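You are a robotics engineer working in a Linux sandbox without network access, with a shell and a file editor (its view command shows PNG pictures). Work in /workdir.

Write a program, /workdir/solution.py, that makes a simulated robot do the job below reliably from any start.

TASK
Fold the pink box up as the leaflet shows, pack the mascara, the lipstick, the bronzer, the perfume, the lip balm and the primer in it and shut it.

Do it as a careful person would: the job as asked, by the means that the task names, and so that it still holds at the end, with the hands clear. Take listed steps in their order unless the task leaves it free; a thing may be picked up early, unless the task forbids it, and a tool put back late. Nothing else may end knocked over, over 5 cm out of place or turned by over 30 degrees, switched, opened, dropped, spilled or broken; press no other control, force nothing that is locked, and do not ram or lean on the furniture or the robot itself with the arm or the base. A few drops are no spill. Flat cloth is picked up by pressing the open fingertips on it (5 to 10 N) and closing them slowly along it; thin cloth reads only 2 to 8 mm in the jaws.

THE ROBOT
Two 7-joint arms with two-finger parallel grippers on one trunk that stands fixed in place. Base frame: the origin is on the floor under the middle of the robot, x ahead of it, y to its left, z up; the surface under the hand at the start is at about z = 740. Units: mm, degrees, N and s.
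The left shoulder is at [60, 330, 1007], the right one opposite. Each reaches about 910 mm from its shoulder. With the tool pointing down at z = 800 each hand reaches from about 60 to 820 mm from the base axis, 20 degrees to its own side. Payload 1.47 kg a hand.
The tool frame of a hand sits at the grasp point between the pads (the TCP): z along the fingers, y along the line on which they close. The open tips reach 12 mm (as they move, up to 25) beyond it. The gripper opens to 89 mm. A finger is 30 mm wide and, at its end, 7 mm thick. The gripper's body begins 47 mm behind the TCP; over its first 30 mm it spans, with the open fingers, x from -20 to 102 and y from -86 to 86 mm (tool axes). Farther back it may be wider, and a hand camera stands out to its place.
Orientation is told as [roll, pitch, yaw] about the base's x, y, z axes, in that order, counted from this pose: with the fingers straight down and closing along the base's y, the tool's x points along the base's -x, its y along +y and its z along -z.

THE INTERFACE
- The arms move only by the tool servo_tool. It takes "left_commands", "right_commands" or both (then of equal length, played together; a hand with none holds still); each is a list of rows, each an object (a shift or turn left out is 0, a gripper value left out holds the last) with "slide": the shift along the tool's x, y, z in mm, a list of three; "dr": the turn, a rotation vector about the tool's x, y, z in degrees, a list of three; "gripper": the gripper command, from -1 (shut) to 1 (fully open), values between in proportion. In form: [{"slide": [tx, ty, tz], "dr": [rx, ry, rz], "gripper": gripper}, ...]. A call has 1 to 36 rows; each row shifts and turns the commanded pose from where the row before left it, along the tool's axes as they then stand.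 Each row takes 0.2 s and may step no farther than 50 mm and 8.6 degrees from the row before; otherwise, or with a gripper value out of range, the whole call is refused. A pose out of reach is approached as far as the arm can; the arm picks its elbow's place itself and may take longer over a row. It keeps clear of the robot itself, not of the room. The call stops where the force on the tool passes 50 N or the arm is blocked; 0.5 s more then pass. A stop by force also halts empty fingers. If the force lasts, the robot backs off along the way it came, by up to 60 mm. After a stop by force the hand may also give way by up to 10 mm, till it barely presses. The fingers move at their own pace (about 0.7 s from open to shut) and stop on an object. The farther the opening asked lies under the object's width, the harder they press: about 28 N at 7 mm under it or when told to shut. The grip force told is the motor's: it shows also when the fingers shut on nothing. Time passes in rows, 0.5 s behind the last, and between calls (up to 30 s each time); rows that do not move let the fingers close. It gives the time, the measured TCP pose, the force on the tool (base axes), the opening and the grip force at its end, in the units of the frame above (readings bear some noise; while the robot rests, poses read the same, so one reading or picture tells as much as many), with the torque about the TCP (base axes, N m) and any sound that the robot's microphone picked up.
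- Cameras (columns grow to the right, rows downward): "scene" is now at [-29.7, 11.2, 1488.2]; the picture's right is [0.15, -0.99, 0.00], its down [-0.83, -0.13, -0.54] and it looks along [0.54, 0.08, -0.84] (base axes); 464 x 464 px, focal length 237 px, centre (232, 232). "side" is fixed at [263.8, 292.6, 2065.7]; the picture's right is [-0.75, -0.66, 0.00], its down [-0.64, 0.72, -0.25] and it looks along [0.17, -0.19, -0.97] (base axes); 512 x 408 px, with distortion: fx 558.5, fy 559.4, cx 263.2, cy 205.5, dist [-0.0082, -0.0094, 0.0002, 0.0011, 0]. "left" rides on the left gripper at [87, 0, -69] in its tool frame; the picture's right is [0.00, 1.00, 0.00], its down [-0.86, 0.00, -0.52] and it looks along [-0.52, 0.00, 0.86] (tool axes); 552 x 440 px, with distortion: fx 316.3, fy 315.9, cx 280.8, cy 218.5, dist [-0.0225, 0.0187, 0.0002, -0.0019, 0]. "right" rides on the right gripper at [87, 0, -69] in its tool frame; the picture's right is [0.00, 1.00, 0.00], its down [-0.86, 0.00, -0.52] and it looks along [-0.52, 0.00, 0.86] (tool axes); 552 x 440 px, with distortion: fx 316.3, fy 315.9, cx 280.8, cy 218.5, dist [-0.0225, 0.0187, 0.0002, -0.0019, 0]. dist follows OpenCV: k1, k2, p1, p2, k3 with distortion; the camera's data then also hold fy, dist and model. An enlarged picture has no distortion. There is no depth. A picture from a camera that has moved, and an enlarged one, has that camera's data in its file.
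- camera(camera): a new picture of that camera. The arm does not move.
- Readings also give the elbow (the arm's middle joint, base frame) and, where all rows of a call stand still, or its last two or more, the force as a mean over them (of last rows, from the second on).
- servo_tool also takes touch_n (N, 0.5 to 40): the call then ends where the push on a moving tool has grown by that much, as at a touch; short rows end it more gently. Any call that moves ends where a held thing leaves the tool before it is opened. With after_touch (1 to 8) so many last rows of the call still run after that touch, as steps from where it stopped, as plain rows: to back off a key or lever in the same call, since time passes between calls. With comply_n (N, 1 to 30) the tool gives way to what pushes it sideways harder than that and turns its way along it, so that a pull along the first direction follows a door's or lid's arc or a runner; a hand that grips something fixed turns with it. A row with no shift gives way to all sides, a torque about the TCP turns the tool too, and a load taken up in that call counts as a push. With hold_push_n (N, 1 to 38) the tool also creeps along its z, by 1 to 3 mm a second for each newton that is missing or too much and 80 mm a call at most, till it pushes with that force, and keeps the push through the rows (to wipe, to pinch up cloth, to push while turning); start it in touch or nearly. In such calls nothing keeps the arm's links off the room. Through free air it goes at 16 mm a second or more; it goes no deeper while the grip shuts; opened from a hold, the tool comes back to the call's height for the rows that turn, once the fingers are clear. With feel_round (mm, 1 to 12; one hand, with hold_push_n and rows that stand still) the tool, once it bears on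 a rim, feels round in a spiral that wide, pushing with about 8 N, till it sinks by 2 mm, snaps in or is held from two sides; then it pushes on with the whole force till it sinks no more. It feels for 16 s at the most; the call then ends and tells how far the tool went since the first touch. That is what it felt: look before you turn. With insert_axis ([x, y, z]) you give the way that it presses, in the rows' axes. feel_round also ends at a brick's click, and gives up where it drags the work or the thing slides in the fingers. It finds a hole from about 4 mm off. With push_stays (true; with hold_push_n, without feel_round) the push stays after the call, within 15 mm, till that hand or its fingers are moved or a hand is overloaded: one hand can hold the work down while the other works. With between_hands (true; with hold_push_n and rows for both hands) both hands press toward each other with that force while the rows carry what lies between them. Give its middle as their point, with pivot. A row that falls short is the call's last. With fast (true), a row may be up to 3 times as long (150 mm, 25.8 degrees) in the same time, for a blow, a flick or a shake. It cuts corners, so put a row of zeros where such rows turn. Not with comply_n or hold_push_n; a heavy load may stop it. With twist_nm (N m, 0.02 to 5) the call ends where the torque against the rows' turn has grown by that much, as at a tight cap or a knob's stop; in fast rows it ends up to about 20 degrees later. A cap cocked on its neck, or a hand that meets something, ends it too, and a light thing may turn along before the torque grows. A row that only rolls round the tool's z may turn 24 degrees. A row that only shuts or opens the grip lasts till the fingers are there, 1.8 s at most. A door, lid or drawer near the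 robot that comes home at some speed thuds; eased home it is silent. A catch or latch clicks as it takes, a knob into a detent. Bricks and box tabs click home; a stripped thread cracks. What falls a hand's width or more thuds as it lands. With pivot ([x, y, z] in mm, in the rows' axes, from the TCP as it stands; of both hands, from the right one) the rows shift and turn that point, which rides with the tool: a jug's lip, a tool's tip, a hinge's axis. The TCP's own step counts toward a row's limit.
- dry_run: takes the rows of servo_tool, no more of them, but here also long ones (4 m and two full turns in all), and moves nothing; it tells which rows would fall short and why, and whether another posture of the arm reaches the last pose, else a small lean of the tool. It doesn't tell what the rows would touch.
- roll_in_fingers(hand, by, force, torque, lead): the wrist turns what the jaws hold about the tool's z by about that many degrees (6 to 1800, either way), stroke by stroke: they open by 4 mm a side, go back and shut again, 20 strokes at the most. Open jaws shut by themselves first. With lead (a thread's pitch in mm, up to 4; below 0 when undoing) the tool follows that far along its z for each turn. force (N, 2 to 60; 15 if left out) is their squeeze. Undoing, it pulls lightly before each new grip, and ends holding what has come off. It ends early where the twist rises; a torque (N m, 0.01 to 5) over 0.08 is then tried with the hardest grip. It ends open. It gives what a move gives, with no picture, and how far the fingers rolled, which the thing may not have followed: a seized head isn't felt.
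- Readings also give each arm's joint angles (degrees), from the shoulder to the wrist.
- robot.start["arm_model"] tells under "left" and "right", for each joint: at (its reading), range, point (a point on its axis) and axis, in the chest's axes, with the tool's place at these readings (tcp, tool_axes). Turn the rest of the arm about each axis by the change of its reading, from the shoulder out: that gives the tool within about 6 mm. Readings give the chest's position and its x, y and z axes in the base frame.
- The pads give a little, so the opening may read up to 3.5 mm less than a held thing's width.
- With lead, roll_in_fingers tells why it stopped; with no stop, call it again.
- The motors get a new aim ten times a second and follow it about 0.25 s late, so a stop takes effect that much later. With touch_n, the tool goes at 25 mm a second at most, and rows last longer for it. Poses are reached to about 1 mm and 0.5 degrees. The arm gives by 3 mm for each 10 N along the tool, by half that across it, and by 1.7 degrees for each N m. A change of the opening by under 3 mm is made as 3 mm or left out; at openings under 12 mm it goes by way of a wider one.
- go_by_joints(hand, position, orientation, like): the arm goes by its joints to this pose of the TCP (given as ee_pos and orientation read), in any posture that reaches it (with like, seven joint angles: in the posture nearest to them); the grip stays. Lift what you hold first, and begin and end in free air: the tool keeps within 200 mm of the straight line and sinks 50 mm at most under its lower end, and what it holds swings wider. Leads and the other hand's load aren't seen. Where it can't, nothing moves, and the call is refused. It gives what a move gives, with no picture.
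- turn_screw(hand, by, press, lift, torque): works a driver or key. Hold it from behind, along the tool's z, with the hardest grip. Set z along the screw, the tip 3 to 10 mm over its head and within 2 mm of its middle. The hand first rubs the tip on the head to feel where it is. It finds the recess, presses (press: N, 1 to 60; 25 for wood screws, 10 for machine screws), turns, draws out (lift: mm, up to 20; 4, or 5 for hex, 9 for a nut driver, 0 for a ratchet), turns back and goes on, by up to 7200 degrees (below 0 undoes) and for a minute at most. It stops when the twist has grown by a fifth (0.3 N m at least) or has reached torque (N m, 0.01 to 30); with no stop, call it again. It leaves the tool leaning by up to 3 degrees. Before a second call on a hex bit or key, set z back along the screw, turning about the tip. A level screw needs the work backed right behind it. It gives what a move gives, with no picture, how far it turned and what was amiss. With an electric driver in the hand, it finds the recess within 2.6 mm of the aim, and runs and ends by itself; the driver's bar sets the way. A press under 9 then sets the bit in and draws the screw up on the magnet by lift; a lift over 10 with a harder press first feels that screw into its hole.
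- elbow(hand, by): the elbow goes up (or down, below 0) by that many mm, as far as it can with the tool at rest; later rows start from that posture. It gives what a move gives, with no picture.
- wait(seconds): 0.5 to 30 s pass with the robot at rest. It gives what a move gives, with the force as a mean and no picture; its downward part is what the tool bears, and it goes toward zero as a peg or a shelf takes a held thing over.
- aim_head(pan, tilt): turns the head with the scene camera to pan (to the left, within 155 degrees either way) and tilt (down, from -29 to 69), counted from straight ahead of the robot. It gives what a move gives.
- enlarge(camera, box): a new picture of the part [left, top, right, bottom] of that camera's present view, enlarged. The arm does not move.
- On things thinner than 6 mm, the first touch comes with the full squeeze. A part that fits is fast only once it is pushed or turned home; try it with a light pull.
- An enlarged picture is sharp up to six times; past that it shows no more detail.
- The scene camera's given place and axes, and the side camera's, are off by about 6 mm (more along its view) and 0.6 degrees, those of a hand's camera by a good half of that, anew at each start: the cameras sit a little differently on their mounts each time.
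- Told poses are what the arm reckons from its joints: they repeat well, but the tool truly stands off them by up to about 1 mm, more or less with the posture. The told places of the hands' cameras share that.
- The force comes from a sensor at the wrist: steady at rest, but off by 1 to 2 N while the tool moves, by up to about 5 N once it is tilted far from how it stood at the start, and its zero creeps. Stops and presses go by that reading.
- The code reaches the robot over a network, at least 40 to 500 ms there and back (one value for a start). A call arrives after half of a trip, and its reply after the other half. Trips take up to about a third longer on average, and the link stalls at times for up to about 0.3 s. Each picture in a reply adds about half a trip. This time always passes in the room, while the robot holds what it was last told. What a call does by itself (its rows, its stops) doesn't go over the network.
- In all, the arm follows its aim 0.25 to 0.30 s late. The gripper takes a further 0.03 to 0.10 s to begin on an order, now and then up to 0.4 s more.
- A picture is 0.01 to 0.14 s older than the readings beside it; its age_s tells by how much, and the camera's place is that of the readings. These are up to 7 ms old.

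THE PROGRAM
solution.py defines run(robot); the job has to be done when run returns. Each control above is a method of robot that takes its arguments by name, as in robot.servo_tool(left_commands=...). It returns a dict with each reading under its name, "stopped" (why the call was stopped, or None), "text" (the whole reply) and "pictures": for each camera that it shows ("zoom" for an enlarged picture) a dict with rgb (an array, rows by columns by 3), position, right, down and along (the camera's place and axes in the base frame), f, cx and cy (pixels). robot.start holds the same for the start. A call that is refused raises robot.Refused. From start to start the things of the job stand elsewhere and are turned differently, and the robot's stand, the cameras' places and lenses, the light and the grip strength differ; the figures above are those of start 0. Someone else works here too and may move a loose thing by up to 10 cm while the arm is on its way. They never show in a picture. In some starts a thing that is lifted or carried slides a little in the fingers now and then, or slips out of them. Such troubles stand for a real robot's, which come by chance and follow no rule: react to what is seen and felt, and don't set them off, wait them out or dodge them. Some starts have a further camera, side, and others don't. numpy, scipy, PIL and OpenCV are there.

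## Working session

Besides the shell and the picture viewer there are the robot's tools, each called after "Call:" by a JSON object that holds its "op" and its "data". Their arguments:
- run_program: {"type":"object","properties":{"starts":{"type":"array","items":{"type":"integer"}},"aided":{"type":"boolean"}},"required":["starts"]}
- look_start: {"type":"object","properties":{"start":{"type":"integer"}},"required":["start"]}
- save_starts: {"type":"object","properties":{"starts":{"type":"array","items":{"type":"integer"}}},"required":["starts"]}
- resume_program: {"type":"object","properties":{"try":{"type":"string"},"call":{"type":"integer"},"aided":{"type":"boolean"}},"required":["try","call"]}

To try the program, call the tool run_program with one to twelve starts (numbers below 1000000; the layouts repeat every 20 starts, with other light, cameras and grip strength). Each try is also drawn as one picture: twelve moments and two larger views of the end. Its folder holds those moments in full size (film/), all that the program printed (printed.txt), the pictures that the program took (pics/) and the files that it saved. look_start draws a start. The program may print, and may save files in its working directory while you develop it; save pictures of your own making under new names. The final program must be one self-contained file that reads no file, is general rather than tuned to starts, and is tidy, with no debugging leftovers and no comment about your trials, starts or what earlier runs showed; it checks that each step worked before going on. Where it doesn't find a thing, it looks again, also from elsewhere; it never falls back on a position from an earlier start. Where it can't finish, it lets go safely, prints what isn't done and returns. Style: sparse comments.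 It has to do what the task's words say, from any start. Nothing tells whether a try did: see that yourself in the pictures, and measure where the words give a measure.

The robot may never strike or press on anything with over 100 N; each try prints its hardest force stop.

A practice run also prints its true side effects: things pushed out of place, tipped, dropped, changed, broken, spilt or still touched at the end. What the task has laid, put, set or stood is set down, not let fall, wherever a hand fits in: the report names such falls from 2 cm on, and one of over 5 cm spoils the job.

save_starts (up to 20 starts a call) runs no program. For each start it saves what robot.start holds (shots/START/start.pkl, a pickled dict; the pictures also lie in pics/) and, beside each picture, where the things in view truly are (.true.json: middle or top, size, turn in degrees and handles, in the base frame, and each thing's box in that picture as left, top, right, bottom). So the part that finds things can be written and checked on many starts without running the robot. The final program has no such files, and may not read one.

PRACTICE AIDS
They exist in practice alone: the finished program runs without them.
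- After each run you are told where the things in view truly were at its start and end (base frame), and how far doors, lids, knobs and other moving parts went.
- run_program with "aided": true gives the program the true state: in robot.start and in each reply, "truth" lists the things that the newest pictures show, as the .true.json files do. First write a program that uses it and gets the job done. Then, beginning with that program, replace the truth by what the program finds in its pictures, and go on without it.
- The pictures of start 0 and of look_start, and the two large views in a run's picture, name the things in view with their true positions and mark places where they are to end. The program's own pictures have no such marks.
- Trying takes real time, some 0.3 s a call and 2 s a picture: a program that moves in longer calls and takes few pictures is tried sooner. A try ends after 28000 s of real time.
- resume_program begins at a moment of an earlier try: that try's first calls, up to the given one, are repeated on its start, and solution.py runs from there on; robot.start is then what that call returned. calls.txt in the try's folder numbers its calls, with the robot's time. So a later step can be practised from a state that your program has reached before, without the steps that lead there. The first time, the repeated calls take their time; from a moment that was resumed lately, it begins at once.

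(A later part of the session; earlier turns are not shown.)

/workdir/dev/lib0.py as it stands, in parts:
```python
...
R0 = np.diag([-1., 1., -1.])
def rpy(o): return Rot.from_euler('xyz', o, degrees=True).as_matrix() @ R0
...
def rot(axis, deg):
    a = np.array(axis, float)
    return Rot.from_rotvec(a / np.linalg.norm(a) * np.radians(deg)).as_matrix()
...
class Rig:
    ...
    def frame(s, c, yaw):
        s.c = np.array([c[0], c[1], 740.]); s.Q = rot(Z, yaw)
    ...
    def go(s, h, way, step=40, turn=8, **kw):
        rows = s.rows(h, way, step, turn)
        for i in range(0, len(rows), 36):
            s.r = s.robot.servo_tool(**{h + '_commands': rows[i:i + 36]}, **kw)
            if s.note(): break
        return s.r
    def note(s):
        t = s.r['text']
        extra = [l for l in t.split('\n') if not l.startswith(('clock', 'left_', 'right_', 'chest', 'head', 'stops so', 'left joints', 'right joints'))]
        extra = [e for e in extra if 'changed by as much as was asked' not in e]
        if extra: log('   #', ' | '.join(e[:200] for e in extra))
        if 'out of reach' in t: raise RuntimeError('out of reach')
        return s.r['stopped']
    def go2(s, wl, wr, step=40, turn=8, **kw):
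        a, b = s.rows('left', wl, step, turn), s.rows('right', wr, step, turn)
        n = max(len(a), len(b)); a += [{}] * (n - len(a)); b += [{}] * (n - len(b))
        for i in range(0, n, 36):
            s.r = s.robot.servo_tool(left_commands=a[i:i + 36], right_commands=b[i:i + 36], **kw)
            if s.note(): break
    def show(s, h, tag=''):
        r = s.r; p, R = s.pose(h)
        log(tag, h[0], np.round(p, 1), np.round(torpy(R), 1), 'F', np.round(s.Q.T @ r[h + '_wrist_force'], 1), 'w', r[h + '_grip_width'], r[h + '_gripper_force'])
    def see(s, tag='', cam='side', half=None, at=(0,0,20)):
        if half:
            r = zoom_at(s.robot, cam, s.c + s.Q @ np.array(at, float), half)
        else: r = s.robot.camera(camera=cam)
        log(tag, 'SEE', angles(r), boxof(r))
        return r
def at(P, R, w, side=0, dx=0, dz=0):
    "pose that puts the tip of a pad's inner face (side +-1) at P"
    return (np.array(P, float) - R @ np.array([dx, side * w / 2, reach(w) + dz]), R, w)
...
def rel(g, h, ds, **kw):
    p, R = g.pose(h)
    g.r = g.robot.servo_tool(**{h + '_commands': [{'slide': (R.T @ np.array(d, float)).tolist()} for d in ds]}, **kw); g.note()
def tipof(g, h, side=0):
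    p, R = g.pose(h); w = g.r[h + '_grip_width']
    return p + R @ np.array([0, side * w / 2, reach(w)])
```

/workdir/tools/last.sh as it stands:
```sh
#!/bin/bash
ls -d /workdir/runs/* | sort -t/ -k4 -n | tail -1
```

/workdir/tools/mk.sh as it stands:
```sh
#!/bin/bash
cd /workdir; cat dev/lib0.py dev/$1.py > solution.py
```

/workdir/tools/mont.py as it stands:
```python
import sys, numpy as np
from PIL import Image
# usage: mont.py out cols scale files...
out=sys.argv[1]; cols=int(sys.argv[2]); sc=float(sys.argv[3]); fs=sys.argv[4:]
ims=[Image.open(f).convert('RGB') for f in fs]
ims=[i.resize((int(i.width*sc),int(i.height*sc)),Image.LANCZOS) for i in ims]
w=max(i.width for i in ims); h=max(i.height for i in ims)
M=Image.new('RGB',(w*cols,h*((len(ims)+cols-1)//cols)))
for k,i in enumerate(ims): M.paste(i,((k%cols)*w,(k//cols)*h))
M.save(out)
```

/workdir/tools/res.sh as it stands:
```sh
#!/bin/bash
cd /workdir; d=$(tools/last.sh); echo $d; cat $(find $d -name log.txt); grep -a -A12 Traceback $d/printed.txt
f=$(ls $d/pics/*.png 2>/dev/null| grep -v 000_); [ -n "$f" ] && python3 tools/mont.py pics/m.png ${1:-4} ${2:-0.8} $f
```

```bash
cd /workdir; tools/res.sh | sed 's/ l \[.*\] F / F /'
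```

```text
/workdir/runs/010_start0
[[-0.  1.  0.]
 [ 1.  0.  0.]
 [ 0.  0. -1.]]
 r [  0.4 -70.8  27.4] [ 0.   0.1 -0.1] F [-0.   0.5  0.7] w 0.0 22.3
 r [  1.8 -69.   27. ] [ 0.2 -0.1 -0.1] F [-4.6 -6.1 20.1] w 0.0 21.9
 F [-0.2  0.1  0. ] w 0.0 22.1
[  0.7 160.5   0.4] F [0.3 2.5 0.1] w 0.0 22.0
[ -0.7 157.5  12.8] F [-0.2 -0.2 -0.2] w 0.0 22.5
20 SEE bwall=0 fwall=0 Lbear=0 Lfear=0 Lside=1.4 Rbear=0 Rfear=0 Rside=0 [([431.0, 182.0, 741.0], -91.0, 0)]
[  1.1 155.3  20. ] F [-0.2  0.2 -0.1] w 0.0 23.5
30 SEE bwall=0 fwall=0 Lbear=0 Lfear=0 Lside=1.4 Rbear=0 Rfear=0 Rside=0 [([431.0, 182.0, 741.0], -91.0, 0)]
[ -0.2 148.6  23.7] F [ 0.   0.  -0.1] w 0.0 22.5
45 SEE bwall=0 fwall=0 Lbear=0 Lfear=0 Lside=1.4 Rbear=0 Rfear=0 Rside=0 [([431.0, 182.0, 741.0], -90.0, 0)]
released SEE bwall=0 fwall=0 Lbear=0 Lfear=0 Lside=1.4 Rbear=0 Rfear=0 Rside=0 [([431.0, 182.0, 741.0], -90.0, 0)]
[  1.4 128.6  23.5] F [-0.1 -0.2 -0.3] w 0.0 23.0
112 SEE bwall=0 fwall=0 Lbear=0 Lfear=0 Lside=1.4 Rbear=0 Rfear=0 Rside=0 [([431.0, 182.0, 741.0], -90.0, 0)]
released SEE bwall=0 fwall=0 Lbear=0 Lfear=0 Lside=1.4 Rbear=0 Rfear=0 Rside=0 [([431.0, 182.0, 741.0], -90.0, 0)]
[ -0.1 117.9  23.1] F [-0.1 -0.  -0.2] w 0.0 22.8
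103 SEE bwall=0 fwall=0 Lbear=0 Lfear=0 Lside=1.4 Rbear=0 Rfear=0 Rside=0 [([431.0, 183.0, 741.0], -90.0, 0)]
released SEE bwall=0 fwall=0 Lbear=0 Lfear=0 Lside=1.4 Rbear=0 Rfear=0 Rside=0 [([431.0, 183.0, 741.0], -90.0, 0)]
[  0.2 110.9  23.2] F [-0.3 -0.1  0. ] w 0.0 22.3
97 SEE bwall=0 fwall=0 Lbear=0 Lfear=0 Lside=1.4 Rbear=0 Rfear=0 Rside=0 [([432.0, 183.0, 741.0], -90.0, 0)]
released SEE bwall=0 fwall=0 Lbear=0 Lfear=0 Lside=1.4 Rbear=0 Rfear=0 Rside=0 [([432.0, 183.0, 741.0], -90.0, 0)]
[  0.  105.2  24.7] F [-0.5  0.1 -0.2] w 0.0 22.7
90 SEE bwall=0 fwall=0 Lbear=0 Lfear=0 Lside=1.4 Rbear=0 Rfear=0 Rside=0 [([432.0, 183.0, 741.0], -90.0, 0)]
released SEE bwall=0 fwall=0 Lbear=0 Lfear=0 Lside=1.4 Rbear=0 Rfear=0 Rside=0 [([432.0, 183.0, 741.0], -90.0, 0)]
[-0.3 96.4 22.1] F [-0.3 -0.  -0.3] w 0.0 22.5
80 SEE bwall=0 fwall=0 Lbear=0 Lfear=0 Lside=1.4 Rbear=0 Rfear=0 Rside=0 [([432.0, 183.0, 741.0], -90.0, 0)]
released SEE bwall=0 fwall=0 Lbear=0 Lfear=-0 Lside=1.4 Rbear=0 Rfear=0 Rside=0 [([432.0, 183.0, 741.0], -90.0, 0)]
10 s SEE bwall=0 fwall=0 Lbear=0 Lfear=-0 Lside=1.4 Rbear=0 Rfear=-0 Rside=0 [([432.0, 183.0, 741.0], -90.0, 0)]
40 s SEE bwall=0 fwall=0 Lbear=0 Lfear=-0 Lside=1.4 Rbear=0 Rfear=-0 Rside=0 [([432.0, 184.0, 741.0], -90.0, 0)]
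```

```bash
cd /workdir; cat > dev/e1.py <<'EOF'
def F(g, h): return g.Q.T @ g.r[h + '_wrist_force']
def run(robot):
    g = Rig(robot); g.frame([429.8, 180], -0.6)
    Rh = R0
    R = rot(Z,-90)@R0
    g.go('left', [at([0,170,200], rot(Z,a)@R0, 0) for a in (0,90,180,270)])
    g.go2([at([0,170,40], R, 0)], [at([0,-70,150], Rh, 0), at([0,-70,12], Rh, 0)])
    g.go('right', [at([0,-70,0], Rh, 0)], step=2, touch_n=3); g.show('right')
    g.r = robot.servo_tool(right_commands=[{}]*4, hold_push_n=20, push_stays=True); g.note(); g.show('right')
    g.frame([431, 181.6], -0.6)
    off = 16
    g.go('left', [at([0,149+off,8], R, 0)])
    g.go('left', [at([0,149+off,-4], R, 0)], step=2, touch_n=2); g.show('left')
    rel(g, 'left', [[0,-1,0]]*5)
    while F(g, 'left')[1] < 6.5:
        rel(g, 'left', [[0,-1,0]]); g.show('left', tipof(g, 'left'))
    L = 44
    def arc(a): return np.array([0, L*np.cos(np.radians(a)) + 1.5*np.sin(np.radians(a)), L*np.sin(np.radians(a))])
    A = [0,3,6,9,12,15,20,25,30,35,40,45]
    for i in range(len(A)-1):
        rel(g, 'left', [arc(A[i+1]) - arc(A[i])]); g.show('left', tipof(g, 'left'))
        if A[i+1] in (20, 30, 45): g.see(A[i+1])
    for v in (122, 112, 103, 97, 90, 80):
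        if v < 122:
            g.go('left', [at([0, v+off, 24], R, 0)], step=3); g.show('left', tipof(g, 'left')); g.see(v)
        g.go('left', [at([0, 150+off, 8 if v > 110 else 20], R, 0)], step=8); g.see('released')
    g.r = robot.wait(seconds=10); g.see('10 s')
    g.r = robot.wait(seconds=30); g.see('40 s')
EOF
tools/mk.sh e1
```

```text
(no output)
```

Call:
{"op": "run_program", "data": {"starts": [0], "aided": true}}

```text
start 0: the program ran to its end; ended at 108 s after 51 calls; force stops 0; side effects: sample box is still touched; picture: runs/011_start0/film.png
truly, at the start (base frame, mm): pink box middle [430.0, 180.0, 741.0], turned -91.0 degrees; mascara middle [505.0, -78.0, 757.0], turned -105.0 degrees; pink box inside top [431.0, 180.0, 743.0], turned -91.0 degrees; lipstick middle [582.0, -86.0, 758.0], turned -105.0 degrees; bronzer middle [425.0, -30.0, 757.0], turned -105.0 degrees; perfume middle [558.0, -177.0, 761.0], turned -105.0 degrees; lip balm middle [460.0, -163.0, 758.0], turned -105.0 degrees; primer middle [398.0, -122.0, 760.0], turned -105.0 degrees; pink box right side middle [428.0, 57.0, 741.0], turned to 0.0 degrees (shut 90.0, open 0.0); pink box back wall middle [523.0, 179.0, 741.0], turned to -0.0 degrees (shut 90.0, open 0.0); pink box right back ear middle [521.0, 56.0, 741.0], turned to 0.0 degrees (shut 90.0, open 0.0); pink box front wall middle [336.0, 181.0, 741.0], turned to -0.0 degrees (shut 90.0, open 0.0); pink box right front ear middle [333.0, 58.0, 741.0], turned to 0.0 degrees (shut 90.0, open 0.0); pink box wall top middle [311.0, 181.0, 741.0], turned to -0.0 degrees (shut 90.0, open 0.0); small work board middle [486.0, -104.0, 744.0], turned -105.0 degrees; pink box inner wall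 middle [287.0, 181.0, 741.0], turned to -0.0 degrees (shut 90.0, open 0.0)
truly, at the end (base frame, mm): pink box middle [432.0, 184.0, 741.0], turned -90.0 degrees; mascara middle [505.0, -78.0, 757.0], turned -105.0 degrees; pink box inside top [434.0, 184.0, 743.0], turned -90.0 degrees; lipstick middle [582.0, -86.0, 758.0], turned -105.0 degrees; bronzer middle [425.0, -30.0, 757.0], turned -105.0 degrees; perfume middle [558.0, -177.0, 761.0], turned -105.0 degrees; lip balm middle [460.0, -163.0, 758.0], turned -105.0 degrees; primer middle [398.0, -122.0, 760.0], turned -105.0 degrees; pink box left side middle [433.0, 307.0, 742.0], turned to 0.2 degrees (shut 90.0, open 0.0); pink box right side middle [432.0, 61.0, 742.0], turned to 0.0 degrees (shut 90.0, open 0.0); pink box right back ear middle [524.0, 61.0, 742.0], turned to 0.0 degrees (shut 90.0, open 0.0); pink box left back ear middle [525.0, 306.0, 742.0], turned to 0.0 degrees (shut 90.0, open 0.0); pink box left front ear middle [337.0, 307.0, 742.0], turned to 0.0 degrees (shut 90.0, open 0.0); pink box right front ear middle [336.0, 61.0, 742.0], turned to -0.0 degrees (shut 90.0, open 0.0); pink box back wall middle [525.0, 183.0, 742.0], turned to 0.0 degrees (shut 90.0, open 0.0); pink box front wall middle [339.0, 184.0, 742.0], turned to 0.0 degrees (shut 90.0, open 0.0)
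truly, parts that move: pink box right side turns from 90 (shut) to 0 (open) degrees: 0 at the start, 0 to 0 on the way, 0 at the end; pink box back wall turns from 90 (shut) to 0 (open) degrees: -0 at the start, -0 to -0 on the way, 0 at the end; pink box right back ear turns from 90 (shut) to 0 (open) degrees: 0 at the start, 0 to 0 on the way, 0 at the end; pink box front wall turns from 90 (shut) to 0 (open) degrees: -0 at the start, -0 to -0 on the way, 0 at the end; pink box right front ear turns from 90 (shut) to 0 (open) degrees: 0 at the start, 0 to 0 on the way, -0 at the end; pink box wall top turns from 90 (shut) to 0 (open) degrees: -0 at the start, -0 to -0 on the way, -0 at the end; pink box inner wall turns from 90 (shut) to 0 (open) degrees: -0 at the start, -0 to -0 on the way, -0 at the end; pink box left side turns from 90 (shut) to 0 (open) degrees: 0 at the start, 0 to 7.7 on the way, 0.2 at the end
```

```bash
cd /workdir; tools/res.sh | sed 's/ l \[.*\] F / F /'
```

```text
/workdir/runs/011_start0
 r [  0.2 -69.8  27.4] [ 0.1  0.1 -0.1] F [-0.3  0.2  0.7] w 0.0 22.4
 r [  1.1 -68.3  27. ] [ 0.2 -0.1  0. ] F [-4.9 -6.4 19.9] w 0.0 22.2
 F [-0.3  0.1  0. ] w 0.0 22.4
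[ -0.  160.1  -0.2] F [0.2 2.7 0.1] w 0.0 21.8
[ -0.  160.1  -0.1] F [-0.1  4.7  0. ] w 0.0 22.3
[ -0.  160.1  -0.3] F [-1.3  6.7  1.6] w 0.0 22.4
[ -0.1 160.4   1.5] F [-0.2  6.5 -0.9] w 0.0 22.1
[ -0.1 160.1   3. ] F [-0.1  6.3 -1.3] w 0.0 21.9
[ -0.2 159.8   5.5] F [ 0.2  6.1 -2.2] w 0.0 21.4
[  0.1 157.1   8.3] F [-0.6 -1.4 -0.7] w 0.0 23.6
[  0.1 155.5  11. ] F [-0.3 -0.   0. ] w 0.0 22.4
[  0.  154.5  14.3] F [-0.   0.1 -0.3] w 0.0 22.5
20 SEE bwall=0 fwall=0 Lbear=0 Lfear=0 Lside=0.2 Rbear=0 Rfear=0 Rside=0 [([431.0, 182.0, 741.0], -91.0, 0)]
[ -0.3 152.9  18.3] F [-0.1 -0.  -0.2] w 0.0 22.3
[ -0.5 151.9  21.7] F [-0.2  0.1 -0.3] w 0.0 22.2
30 SEE bwall=0 fwall=0 Lbear=0 Lfear=0 Lside=0.2 Rbear=0 Rfear=0 Rside=0 [([431.0, 182.0, 741.0], -90.0, 0)]
[ -0.2 149.6  24.8] F [-0.2 -0.1 -0.2] w 0.0 22.7
[ -0.2 147.4  27.8] F [-0.3  0.1 -0.2] w 0.0 22.8
[  0.6 145.2  30.6] F [-0.3  0.1 -0.1] w 0.0 23.0
45 SEE bwall=0 fwall=0 Lbear=0 Lfear=0 Lside=0.2 Rbear=0 Rfear=0 Rside=0 [([431.0, 182.0, 741.0], -90.0, 0)]
released SEE bwall=0 fwall=0 Lbear=0 Lfear=0 Lside=0.2 Rbear=0 Rfear=0 Rside=0 [([431.0, 182.0, 741.0], -90.0, 0)]
[ -0.1 127.6  24.9] F [-0.1 -0.  -0.1] w 0.0 22.0
112 SEE bwall=0 fwall=0 Lbear=0 Lfear=0 Lside=0.2 Rbear=0 Rfear=0 Rside=0 [([431.0, 182.0, 741.0], -90.0, 0)]
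released SEE bwall=0 fwall=0 Lbear=0 Lfear=0 Lside=0.2 Rbear=0 Rfear=0 Rside=0 [([431.0, 182.0, 741.0], -90.0, 0)]
[  0.7 118.5  24.9] F [-0.1  0.2  0. ] w 0.0 22.4
103 SEE bwall=0 fwall=0 Lbear=0 Lfear=0 Lside=0.2 Rbear=0 Rfear=0 Rside=0 [([431.0, 182.0, 741.0], -90.0, 0)]
released SEE bwall=0 fwall=0 Lbear=0 Lfear=0 Lside=0.2 Rbear=0 Rfear=0 Rside=0 [([431.0, 182.0, 741.0], -90.0, 0)]
[  0.3 112.   23.4] F [-0.5  0.1 -0.3] w 0.0 23.0
97 SEE bwall=0 fwall=0 Lbear=0 Lfear=0 Lside=0.2 Rbear=0 Rfear=0 Rside=0 [([431.0, 183.0, 741.0], -90.0, 0)]
released SEE bwall=0 fwall=0 Lbear=0 Lfear=0 Lside=0.2 Rbear=0 Rfear=0 Rside=0 [([432.0, 183.0, 741.0], -90.0, 0)]
[  0.  105.2  23.7] F [-0.3  0.1 -0.1] w 0.0 22.9
90 SEE bwall=0 fwall=0 Lbear=0 Lfear=0 Lside=0.2 Rbear=0 Rfear=0 Rside=0 [([432.0, 183.0, 741.0], -90.0, 0)]
released SEE bwall=0 fwall=0 Lbear=0 Lfear=0 Lside=0.2 Rbear=0 Rfear=0 Rside=0 [([432.0, 183.0, 741.0], -90.0, 0)]
[ 0.3 96.2 25. ] F [-0.2  0.3 -0.1] w 0.0 22.1
80 SEE bwall=0 fwall=0 Lbear=0 Lfear=0 Lside=0.2 Rbear=0 Rfear=0 Rside=0 [([432.0, 183.0, 741.0], -90.0, 0)]
released SEE bwall=0 fwall=0 Lbear=0 Lfear=0 Lside=0.2 Rbear=0 Rfear=0 Rside=0 [([432.0, 183.0, 741.0], -90.0, 0)]
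10 s SEE bwall=0 fwall=0 Lbear=0 Lfear=0 Lside=0.2 Rbear=0 Rfear=-0 Rside=0 [([432.0, 183.0, 741.0], -90.0, 0)]
40 s SEE bwall=0 fwall=0 Lbear=0 Lfear=0 Lside=0.2 Rbear=0 Rfear=-0 Rside=0 [([432.0, 184.0, 741.0], -90.0, 0)]
```

```bash
cd /workdir; cat >> dev/lib0.py <<'EOF'
def F(g, h): return g.Q.T @ g.r[h + '_wrist_force']
EOF
cat > dev/e1.py <<'EOF'
def run(robot):
    g = Rig(robot); g.frame([429.8, 180], -0.6)
    Rh = R0
    R = rot(X,-2.7)@R0
    g.go2([at([0,150,40], R, 89, 1)], [at([0,-70,150], Rh, 0), at([0,-70,12], Rh, 0)])
    g.go('right', [at([0,-70,0], Rh, 0)], step=2, touch_n=3); g.show('right')
    g.r = robot.servo_tool(right_commands=[{}]*4, hold_push_n=20, push_stays=True); g.note(); g.show('right')
    g.frame([431, 181.6], -0.6)
    g.go('left', [at([0,149,8], R, 89, 1)])
    g.go('left', [at([0,149,-4], R, 89, 1)], step=2, touch_n=2); g.show('left')
    rel(g, 'left', [[0,-1,0]]*5)
    while F(g, 'left')[1] < 11:
        rel(g, 'left', [[0,-1,0]]); g.show('left', tipof(g, 'left', 1))
    L = 44
    def arc(a): return np.array([0, L*np.cos(np.radians(a)), L*np.sin(np.radians(a))])
    for A in ([0,3,6,9,12],[12,16,20],[20,25,30],[30,35,40,45]):
        rel(g, 'left', [arc(A[i+1]) - arc(A[i]) for i in range(len(A)-1)]); g.show('left', tipof(g, 'left', 1))
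        g.see(A[-1])
    rel(g, 'left', [[0,5,3]]*5); g.see('released')
    R = rot(X,-30)@R0
    g.go('left', [at([0,160,40], R, 10, 1), at([0,160,8], R, 10, 1)])
    for v in (118, 108, 100, 93, 85):
        g.go('left', [at([0, 135, 8], R, 10, -1), at([0, v+6, 24], R, 10, -1)], step=4); g.show('left', tipof(g, 'left')); g.see(v)
        g.go('left', [at([0, 150, 20], R, 10, -1)], step=8); g.see('released')
    g.r = robot.wait(seconds=10); g.see('10 s')
EOF
tools/mk.sh e1
```

```text
(no output)
```

Call:
{"op": "run_program", "data": {"starts": [0], "aided": true}}

```text
start 0: the program ran to its end; ended at 61 s after 45 calls; force stops 0; side effects: sample box is still touched; sample box left side is still touched; picture: runs/012_start0/film.png
truly, at the start (base frame, mm): pink box middle [430.0, 180.0, 741.0], turned -91.0 degrees; mascara middle [505.0, -78.0, 757.0], turned -105.0 degrees; pink box inside top [431.0, 180.0, 743.0], turned -91.0 degrees; lipstick middle [582.0, -86.0, 758.0], turned -105.0 degrees; bronzer middle [425.0, -30.0, 757.0], turned -105.0 degrees; perfume middle [558.0, -177.0, 761.0], turned -105.0 degrees; lip balm middle [460.0, -163.0, 758.0], turned -105.0 degrees; primer middle [398.0, -122.0, 760.0], turned -105.0 degrees; pink box right side middle [428.0, 57.0, 741.0], turned to 0.0 degrees (shut 90.0, open 0.0); pink box back wall middle [523.0, 179.0, 741.0], turned to -0.0 degrees (shut 90.0, open 0.0); pink box right back ear middle [521.0, 56.0, 741.0], turned to 0.0 degrees (shut 90.0, open 0.0); pink box front wall middle [336.0, 181.0, 741.0], turned to -0.0 degrees (shut 90.0, open 0.0); pink box right front ear middle [333.0, 58.0, 741.0], turned to 0.0 degrees (shut 90.0, open 0.0);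 pink box wall top middle [311.0, 181.0, 741.0], turned to -0.0 degrees (shut 90.0, open 0.0); small work board middle [486.0, -104.0, 744.0], turned -105.0 degrees; pink box inner wall middle [287.0, 181.0, 741.0], turned to -0.0 degrees (shut 90.0, open 0.0)
truly, at the end (base frame, mm): pink box middle [432.0, 182.0, 741.0], turned -91.0 degrees; mascara middle [505.0, -78.0, 757.0], turned -105.0 degrees; pink box inside top [434.0, 182.0, 743.0], turned -91.0 degrees; lipstick middle [582.0, -86.0, 758.0], turned -105.0 degrees; bronzer middle [425.0, -30.0, 757.0], turned -105.0 degrees; perfume middle [558.0, -177.0, 761.0], turned -105.0 degrees; lip balm middle [460.0, -163.0, 758.0], turned -105.0 degrees; primer middle [398.0, -122.0, 760.0], turned -105.0 degrees; pink box left side middle [433.0, 297.0, 759.0], turned to 52.9 degrees (shut 90.0, open 0.0); pink box right side middle [431.0, 59.0, 742.0], turned to 0.2 degrees (shut 90.0, open 0.0); pink box left back ear middle [526.0, 296.0, 759.0], turned to 0.0 degrees (shut 90.0, open 0.0); pink box left front ear middle [338.0, 297.0, 759.0], turned to 0.0 degrees (shut 90.0, open 0.0); pink box right back ear middle [524.0, 58.0, 742.0], turned to 0.0 degrees (shut 90.0, open 0.0); pink box right front ear middle [336.0, 60.0, 742.0], turned to 0.0 degrees (shut 90.0, open 0.0); pink box back wall middle [526.0, 181.0, 741.0], turned to 0.0 degrees (shut 90.0, open 0.0); pink box front wall middle [339.0, 183.0, 742.0], turned to 0.0 degrees (shut 90.0, open 0.0)
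truly, parts that move: pink box right side turns from 90 (shut) to 0 (open) degrees: 0 at the start, 0 to 0.2 on the way, 0.2 at the end; pink box back wall turns from 90 (shut) to 0 (open) degrees: -0 at the start, -0 to -0 on the way, 0 at the end; pink box right back ear turns from 90 (shut) to 0 (open) degrees: 0 at the start, 0 to 0 on the way, 0 at the end; pink box front wall turns from 90 (shut) to 0 (open) degrees: -0 at the start, -0 to -0 on the way, 0 at the end; pink box right front ear turns from 90 (shut) to 0 (open) degrees: 0 at the start, 0 to 0 on the way, 0 at the end; pink box wall top turns from 90 (shut) to 0 (open) degrees: -0 at the start, -0 to -0 on the way, -0 at the end; pink box inner wall turns from 90 (shut) to 0 (open) degrees: -0 at the start, -0 to -0 on the way, -0 at the end; pink box left side turns from 90 (shut) to 0 (open) degrees: 0 at the start, 0 to 82.4 on the way, 52.9 at the end
```

```bash
cd /workdir; tools/res.sh | sed 's/ l \[.*\] F / F /; s/bwall=-\?0 //; s/fwall=-\?0 //; s/Rbear.*Rside=-\?0//'
```

```text
/workdir/runs/012_start0
 r [  0.3 -69.7  27.3] [0.3 0.  0.1] F [-0.2 -0.   0.7] w 0.0 21.6
 r [  1.8 -67.8  27. ] [ 0.6 -0.2  0.1] F [-3.7 -4.4 19.2] w 0.0 21.7
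 F [-0.   0.1 -0.2] w 88.8 0.0
[  0.5 145.2   0.1] F [-0.7  4.3  0. ] w 88.8 0.0
[  0.6 145.1   0.1] F [ 0.4  6.1 -0.3] w 88.8 0.0
[  0.6 145.    0.1] F [-0.1  7.8  0. ] w 88.8 0.1
[  0.6 145.    0.2] F [-0.6  9.5  0.6] w 88.8 0.4
[  0.8 145.1   0.3] F [-1.3 11.   1. ] w 89.3 0.7
[  0.8 145.1   0.2] F [-0.2 12.5  1. ] w 89.3 0.5
[  0.8 143.6   8.6] F [ 1.1 10.6 -1.4] w 89.3 0.2
12 SEE Lbear=0 Lfear=0 Lside=11.3  [([432.0, 181.0, 741.0], -91.0, 0)]
[  1.  141.7  14.6] F [ 0.4 11.5 -0.5] w 89.3 0.1
20 SEE Lbear=0 Lfear=0 Lside=19.8  [([432.0, 181.0, 741.0], -91.0, 0)]
[  0.8 138.1  22.1] F [ 0.3 10.2  0.9] w 89.3 0.3
30 SEE Lbear=0 Lfear=0 Lside=30.7  [([432.0, 181.0, 741.0], -91.0, 0)]
[  1.  129.2  32.5] F [-0.3  8.2  3.2] w 89.3 0.4
45 SEE Lbear=0 Lfear=0 Lside=49.2  [([432.0, 181.0, 741.0], -91.0, 0)]
released SEE Lbear=0 Lfear=0 Lside=20.5  [([432.0, 181.0, 741.0], -91.0, 0)]
[  1.6 133.2  22.3] F [-0.6  8.9  2.3] w 12.0 2.7
118 SEE Lbear=0 Lfear=0 Lside=36.8  [([432.0, 181.0, 741.0], -91.0, 0)]
released SEE Lbear=0 Lfear=0 Lside=21.6  [([432.0, 181.0, 741.0], -91.0, 0)]
[  0.8 121.2  20.6] F [ 0.5  6.2 -0.3] w 10.3 2.1
108 SEE Lbear=0 Lfear=0 Lside=45.3  [([432.0, 181.0, 741.0], -91.0, 0)]
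released SEE Lbear=0 Lfear=0 Lside=21.9  [([432.0, 181.0, 741.0], -91.0, 0)]
[  0.6 112.1  21.2] F [ 0.7  5.6 -0.4] w 10.3 2.5
100 SEE Lbear=0 Lfear=0 Lside=55.8  [([432.0, 181.0, 741.0], -91.0, 0)]
released SEE Lbear=0 Lfear=0 Lside=25.6  [([432.0, 181.0, 741.0], -91.0, 0)]
[  1.6 107.7  20.4] F [-0.2  8.4 -2.8] w 11.3 4.2
93 SEE Lbear=0 Lfear=0 Lside=61 .1 [([432.0, 181.0, 741.0], -91.0, 0)]
released SEE Lbear=0 Lfear=0 Lside=26.8 .2 [([432.0, 182.0, 741.0], -91.0, 0)]
[  0.7 100.2  20.8] F [-1.5 10.   1.1] w 11.3 3.8
85 SEE Lbear=0 Lfear=0 Lside=82.4 .2 [([432.0, 182.0, 741.0], -91.0, 0)]
   # stopped in row 3 (left hand): the held thing left the tool; the commanded pose is now the measured one
released SEE Lbear=0 Lfear=0 Lside=53 .2 [([432.0, 182.0, 741.0], -91.0, 0)]
10 s SEE Lbear=0 Lfear=0 Lside=52.9 .2 [([432.0, 182.0, 741.0], -91.0, 0)]
```

```bash
cd /workdir; python3 -c "import mujoco" 2>&1; cat > tools/rect.py <<'EOF'
import json, numpy as np, cv2, sys
from PIL import Image
def proj(cam,P):
    d=P-np.array(cam['position']); z=d@np.array(cam['along'])
    x=d@np.array(cam['right'])/z; y=d@np.array(cam['down'])/z
    if 'dist' in cam:
        k1,k2,p1,p2,k3=cam['dist']; r2=x*x+y*y; f=1+k1*r2+k2*r2*r2+k3*r2**3
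        x,y=x*f+2*p1*x*y+p2*(r2+2*x*x), y*f+p1*(r2+2*y*y)+2*p2*x*y
    return np.stack([cam['cx']+cam['f']*x, cam['cy']+cam.get('fy',cam['f'])*y],-1)
def rect(f,c,yaw,u0,u1,v0,v1,s,z=743):
    cam=json.load(open(f.replace('.png','.json'))); im=np.array(Image.open(f).convert('RGB'))
    V,U=np.meshgrid(np.arange(v1,v0,-1/s),np.arange(u1,u0,-1/s))
    a=np.radians(yaw)
    P=np.stack([c[0]+U*np.cos(a)-V*np.sin(a), c[1]+U*np.sin(a)+V*np.cos(a), np.full_like(U,z)],-1)
    q=proj(cam,P).astype(np.float32)-0.5
    out=cv2.remap(im,q[...,0],q[...,1],cv2.INTER_CUBIC)
    for u in range(int(np.ceil(u0/10))*10,u1,10):
        y=int((u1-u)*s); cv2.line(out,(0,y),(8,y),(0,0,0)); 
        if u%20==0: cv2.putText(out,str(u),(10,y+4),0,0.4,(0,0,0))
        for v in range(int(np.ceil(v0/10))*10,v1,10): cv2.circle(out,(int((v1-v)*s),y),1,(0,0,255) if (u%50 or v%50) else (0,255,0),-1)
    for v in range(int(np.ceil(v0/20))*20,v1,20):
        x=int((v1-v)*s); cv2.putText(out,str(v),(x-12,12),0,0.4,(0,0,0))
    return out
if __name__=='__main__':
    a=rect('runs/003_start0/pics/010_left.png',(429.8,180),-0.6,20,295,-160,160,3)
    b=rect('runs/004_start0/pics/013_left.png',(429.8,180),-0.6,-180,95,-160,160,3)
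    Image.fromarray(np.hstack([a,b])).save('pics/m.png')
EOF
ls runs/004_start0/pics/*left.png; python3 tools/rect.py
```

```text
runs/004_start0/pics/000_left.png
runs/004_start0/pics/003_left.png
runs/004_start0/pics/014_left.pngTraceback (most recent call last):
  File "/workdir/tools/rect.py", line 26, in <module>
    b=rect('runs/004_start0/pics/013_left.png',(429.8,180),-0.6,-180,95,-160,160,3)
  File "/workdir/tools/rect.py", line 11, in rect
    cam=json.load(open(f.replace('.png','.json'))); im=np.array(Image.open(f).convert('RGB'))
                  ~~~~^^^^^^^^^^^^^^^^^^^^^^^^^^^
FileNotFoundError: [Errno 2] No such file or directory: 'runs/004_start0/pics/013_left.json'
```

View /workdir/pics/m.png

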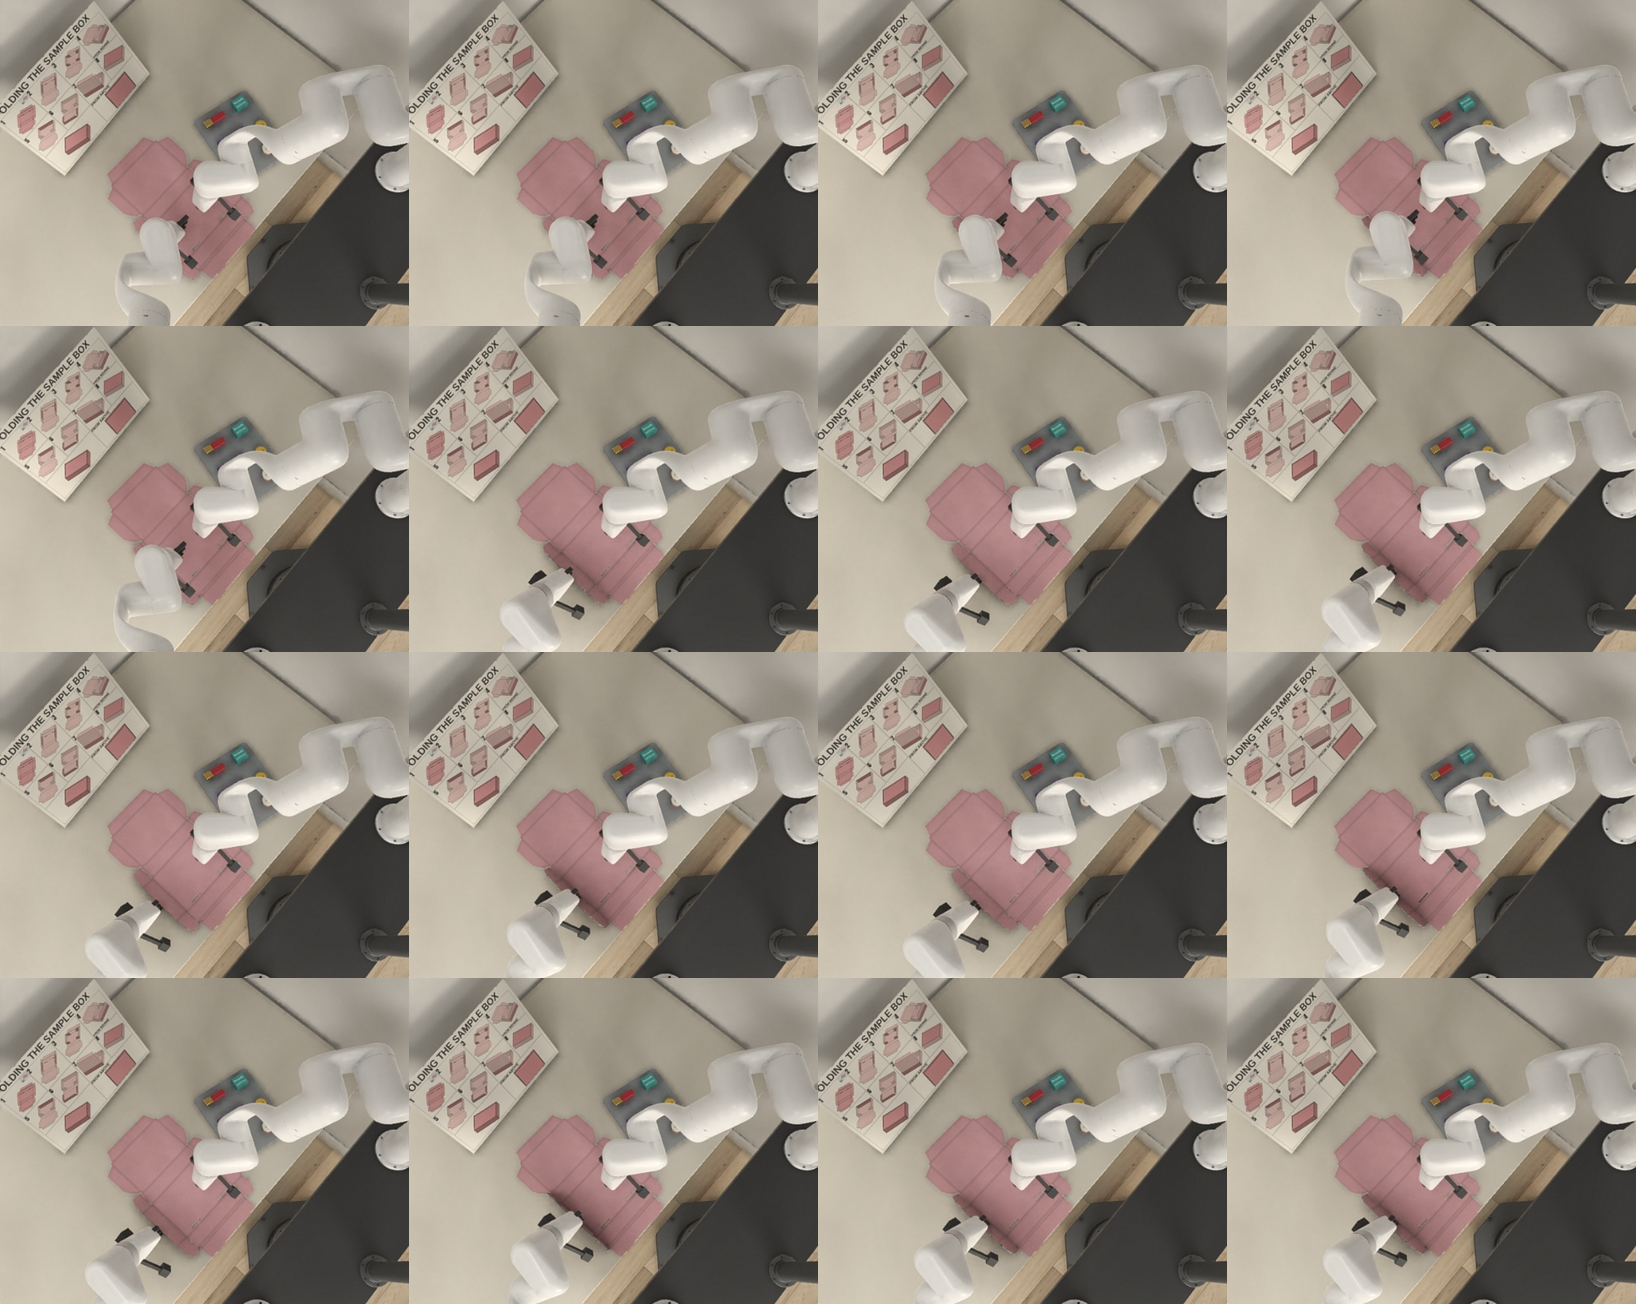

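```bash
cd /workdir; cat > dev/e1.py <<'EOF'
def run(robot):
    g = Rig(robot)
    g.frame([0,0],0); g.c[2]=0
    g.go('right', [([400,-300,1040], rpy([0,0,0]))])
    R = rpy([0,31,0])
    def cam_at(x, y, z, R=R): 
        g.go('left', [(np.array([x,y,z]) - R @ np.array([87,0,-69]), R, 89)])
    cam_at(490,180,1180); robot.camera(camera='left')
    for x in (340, 470, 620):
        cam_at(x+60,260,1050); robot.enlarge(camera='left', box=[170,60,390,236])
    cam_at(370,290,1000, rpy([-20,31,0])); robot.camera(camera='left')
EOF
tools/mk.sh e1
```

```text
(no output)
```

Call:
{"op": "run_program", "data": {"starts": [0], "aided": true}}

```text
start 0: the program crashed; ended at 7 s after 8 calls; force stops 0; side effects: none; picture: runs/013_start0/film.png
truly, at the start (base frame, mm): pink box middle [430.0, 180.0, 741.0], turned -91.0 degrees; mascara middle [505.0, -78.0, 757.0], turned -105.0 degrees; pink box inside top [431.0, 180.0, 743.0], turned -91.0 degrees; lipstick middle [582.0, -86.0, 758.0], turned -105.0 degrees; bronzer middle [425.0, -30.0, 757.0], turned -105.0 degrees; perfume middle [558.0, -177.0, 761.0], turned -105.0 degrees; lip balm middle [460.0, -163.0, 758.0], turned -105.0 degrees; primer middle [398.0, -122.0, 760.0], turned -105.0 degrees; pink box right side middle [428.0, 57.0, 741.0], turned to 0.0 degrees (shut 90.0, open 0.0); pink box back wall middle [523.0, 179.0, 741.0], turned to -0.0 degrees (shut 90.0, open 0.0); pink box right back ear middle [521.0, 56.0, 741.0], turned to 0.0 degrees (shut 90.0, open 0.0); pink box front wall middle [336.0, 181.0, 741.0], turned to -0.0 degrees (shut 90.0, open 0.0); pink box right front ear middle [333.0, 58.0, 741.0], turned to 0.0 degrees (shut 90.0, open 0.0);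 pink box wall top middle [311.0, 181.0, 741.0], turned to -0.0 degrees (shut 90.0, open 0.0); small work board middle [486.0, -104.0, 744.0], turned -105.0 degrees; pink box inner wall middle [287.0, 181.0, 741.0], turned to -0.0 degrees (shut 90.0, open 0.0)
truly, at the end (base frame, mm): pink box middle [430.0, 180.0, 741.0], turned -91.0 degrees; mascara middle [505.0, -78.0, 757.0], turned -105.0 degrees; pink box inside top [431.0, 180.0, 743.0], turned -91.0 degrees; lipstick middle [582.0, -86.0, 758.0], turned -105.0 degrees; bronzer middle [425.0, -30.0, 757.0], turned -105.0 degrees; perfume middle [558.0, -177.0, 761.0], turned -105.0 degrees; lip balm middle [460.0, -163.0, 758.0], turned -105.0 degrees; primer middle [398.0, -122.0, 760.0], turned -105.0 degrees; pink box left lid wing middle [615.0, 291.0, 741.0], turned to 0.0 degrees (shut 90.0, open 0.0); pink box lid middle [611.0, 178.0, 741.0], turned to -0.0 degrees (shut 90.0, open 0.0); pink box left back ear middle [523.0, 302.0, 741.0], turned to 0.0 degrees (shut 90.0, open 0.0); pink box lid flap middle [694.0, 177.0, 741.0], turned to 0.0 degrees (shut 90.0, open 0.0); pink box back wall middle [523.0, 179.0, 741.0], turned to -0.0 degrees (shut 90.0, open 0.0); pink box left side middle [431.0, 303.0, 741.0], turned to 0.0 degrees (shut 90.0, open 0.0); pink box right lid wing middle [612.0, 65.0, 741.0], turned to 0.0 degrees (shut 90.0, open 0.0); pink box right back ear middle [521.0, 56.0, 741.0], turned to 0.0 degrees (shut 90.0, open 0.0)
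truly, parts that move: pink box right side turns from 90 (shut) to 0 (open) degrees: 0 at the start, 0 to 0 on the way, 0 at the end; pink box back wall turns from 90 (shut) to 0 (open) degrees: -0 at the start, -0 to -0 on the way, -0 at the end; pink box right back ear turns from 90 (shut) to 0 (open) degrees: 0 at the start, 0 to 0 on the way, 0 at the end; pink box front wall turns from 90 (shut) to 0 (open) degrees: -0 at the start, -0 to -0 on the way, -0 at the end; pink box right front ear turns from 90 (shut) to 0 (open) degrees: 0 at the start, 0 to 0 on the way, 0 at the end; pink box wall top turns from 90 (shut) to 0 (open) degrees: -0 at the start, -0 to -0 on the way, -0 at the end; pink box inner wall turns from 90 (shut) to 0 (open) degrees: -0 at the start, -0 to -0 on the way, -0 at the end; pink box lid turns from 90 (shut) to 0 (open) degrees: -0 at the start, -0 to -0 on the way, -0 at the end
Traceback (most recent call last):
  File "solution.py", line 99, in run
    cam_at(x+60,260,1050); robot.enlarge(camera='left', box=[170,60,390,236])
    ~~~~~~^^^^^^^^^^^^^^^
  File "solution.py", line 96, in cam_at
    g.go('left', [(np.array([x,y,z]) - R @ np.array([87,0,-69]), R, 89)])
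    ~~~~^^^^^^^^^^^^^^^^^^^^^^^^^^^^^^^^^^^^^^^^^^^^^^^^^^^^^^^^^^^^^^^^^
  File "solution.py", line 43, in go
    if s.note(): break
       ~~~~~~^^
  File "solution.py", line 50, in note
    if 'out of reach' in t: raise RuntimeError('out of reach')
                            ^^^^^^^^^^^^^^^^^^^^^^^^^^^^^^^^^^
RuntimeError: out of reach
```

```bash
cd /workdir; d=$(tools/last.sh); ls $d/pics/*.png; cat $d/log.txt; python3 - <<EOF
import sys, glob; sys.path.insert(0,'tools')
from rect import *
f=sorted(glob.glob('$d/pics/*zoom.png'))
a=rect(f[0],(429.8,180),-0.6,-175,-10,-10,155,4); b=rect(f[1],(429.8,180),-0.6,-20,145,-10,155,4); c=rect(f[2],(429.8,180),-0.6,125,290,-10,155,4)
Image.fromarray(np.hstack([a,b,c])).save('pics/m.png')
EOF
```

```text
/workdir/runs/013_start0/pics/000_left.png
/workdir/runs/013_start0/pics/000_right.png
/workdir/runs/013_start0/pics/000_scene.png
/workdir/runs/013_start0/pics/000_side.png
/workdir/runs/013_start0/pics/003_left.png
/workdir/runs/013_start0/pics/005_zoom.png
/workdir/runs/013_start0/pics/008_zoom.png
   # left hand out of reach, approached as far as the arm can: row 2 (row 2: joint 7 at its end (1 is at the shoulder); short by 29.0 mm and 0.0 degrees)Traceback (most recent call last):
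  File "<stdin>", line 4, in <module>
IndexError: list index out of range
```

View /workdir/pics/m.png

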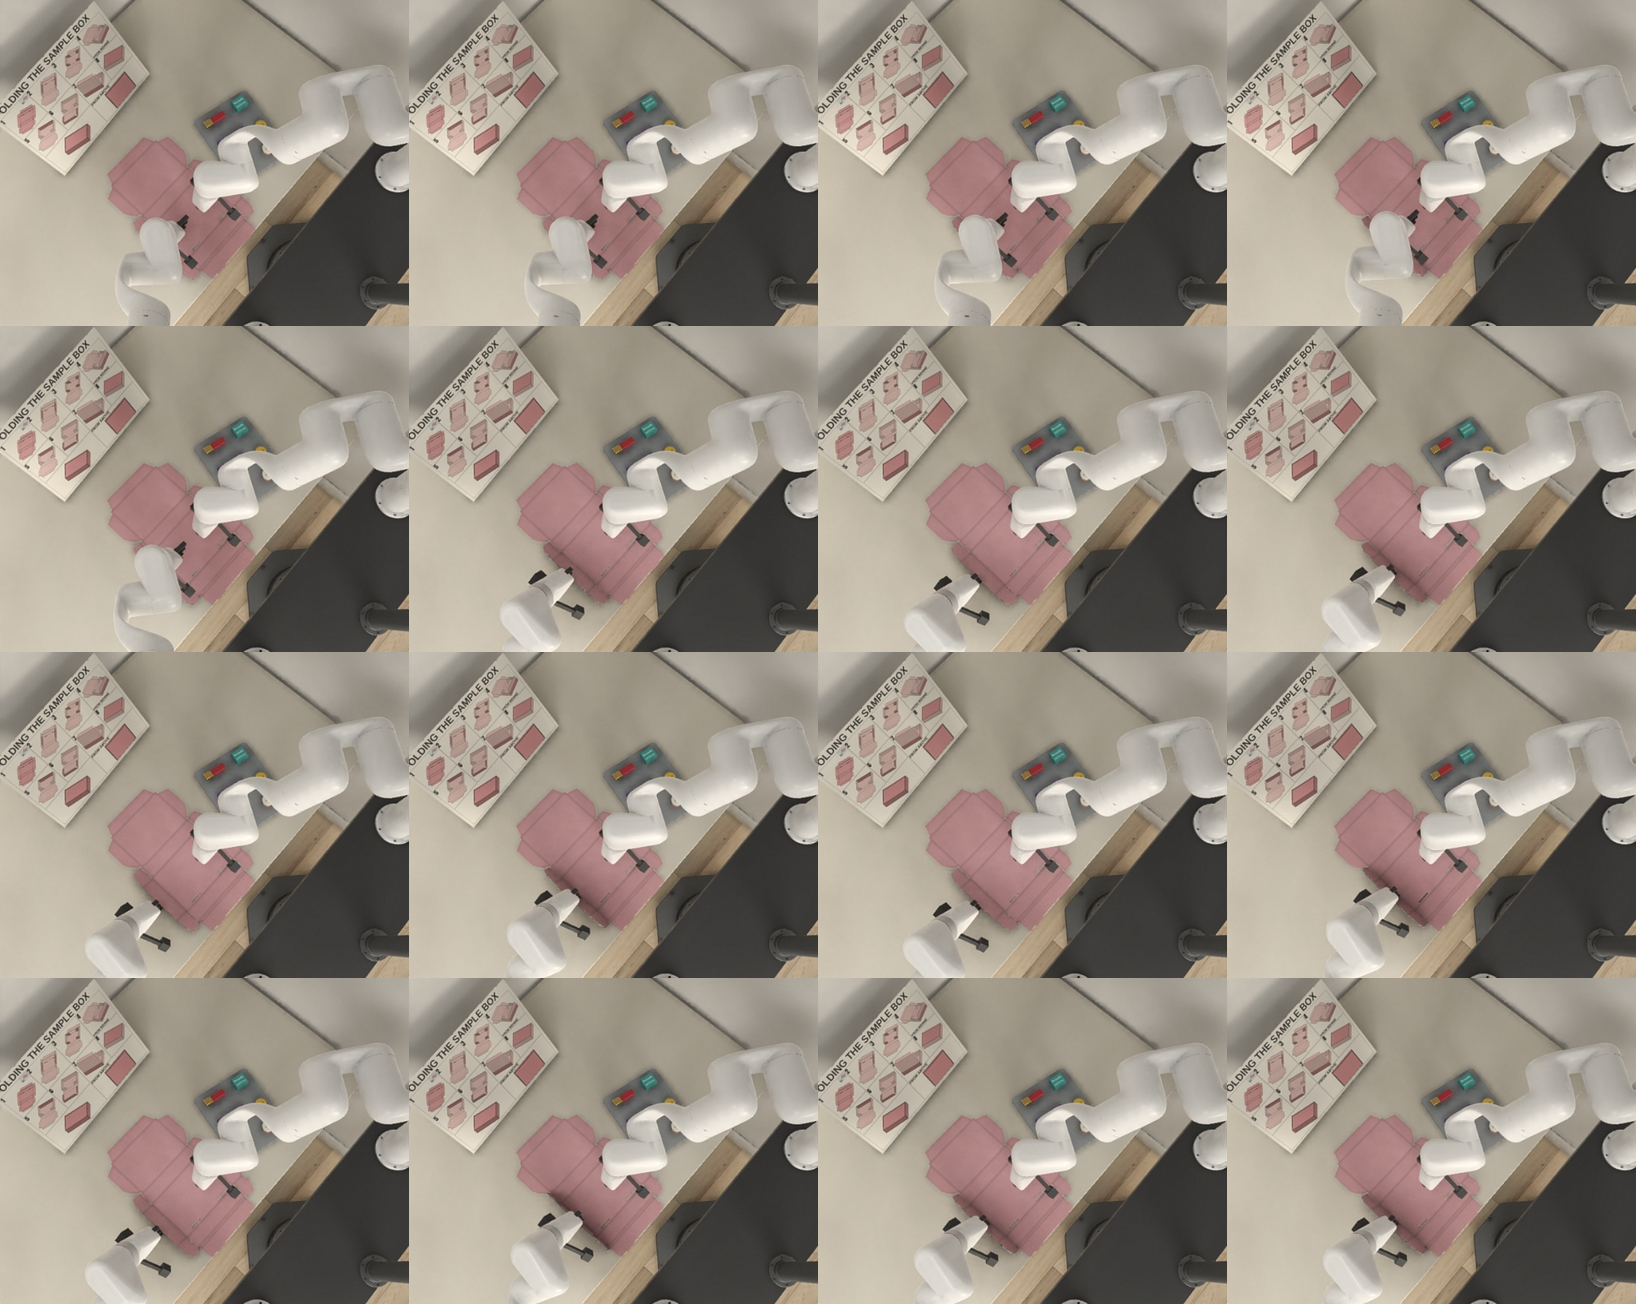

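```bash
cd /workdir; rm -f pics/m.png; d=$(tools/last.sh); python3 - <<EOF
import sys, glob; sys.path.insert(0,'tools')
from rect import *
f=sorted(glob.glob('$d/pics/*zoom.png'))
a=rect(f[0],(429.8,180),-0.6,-175,-10,-10,155,3.6); b=rect(f[1],(429.8,180),-0.6,-20,145,-10,155,3.6); c=rect('runs/003_start0/pics/010_left.png',(429.8,180),-0.6,120,285,-10,155,3.6)
Image.fromarray(np.hstack([a,b,c])).save('pics/m.png')
EOF
```

```text
(no output)
```

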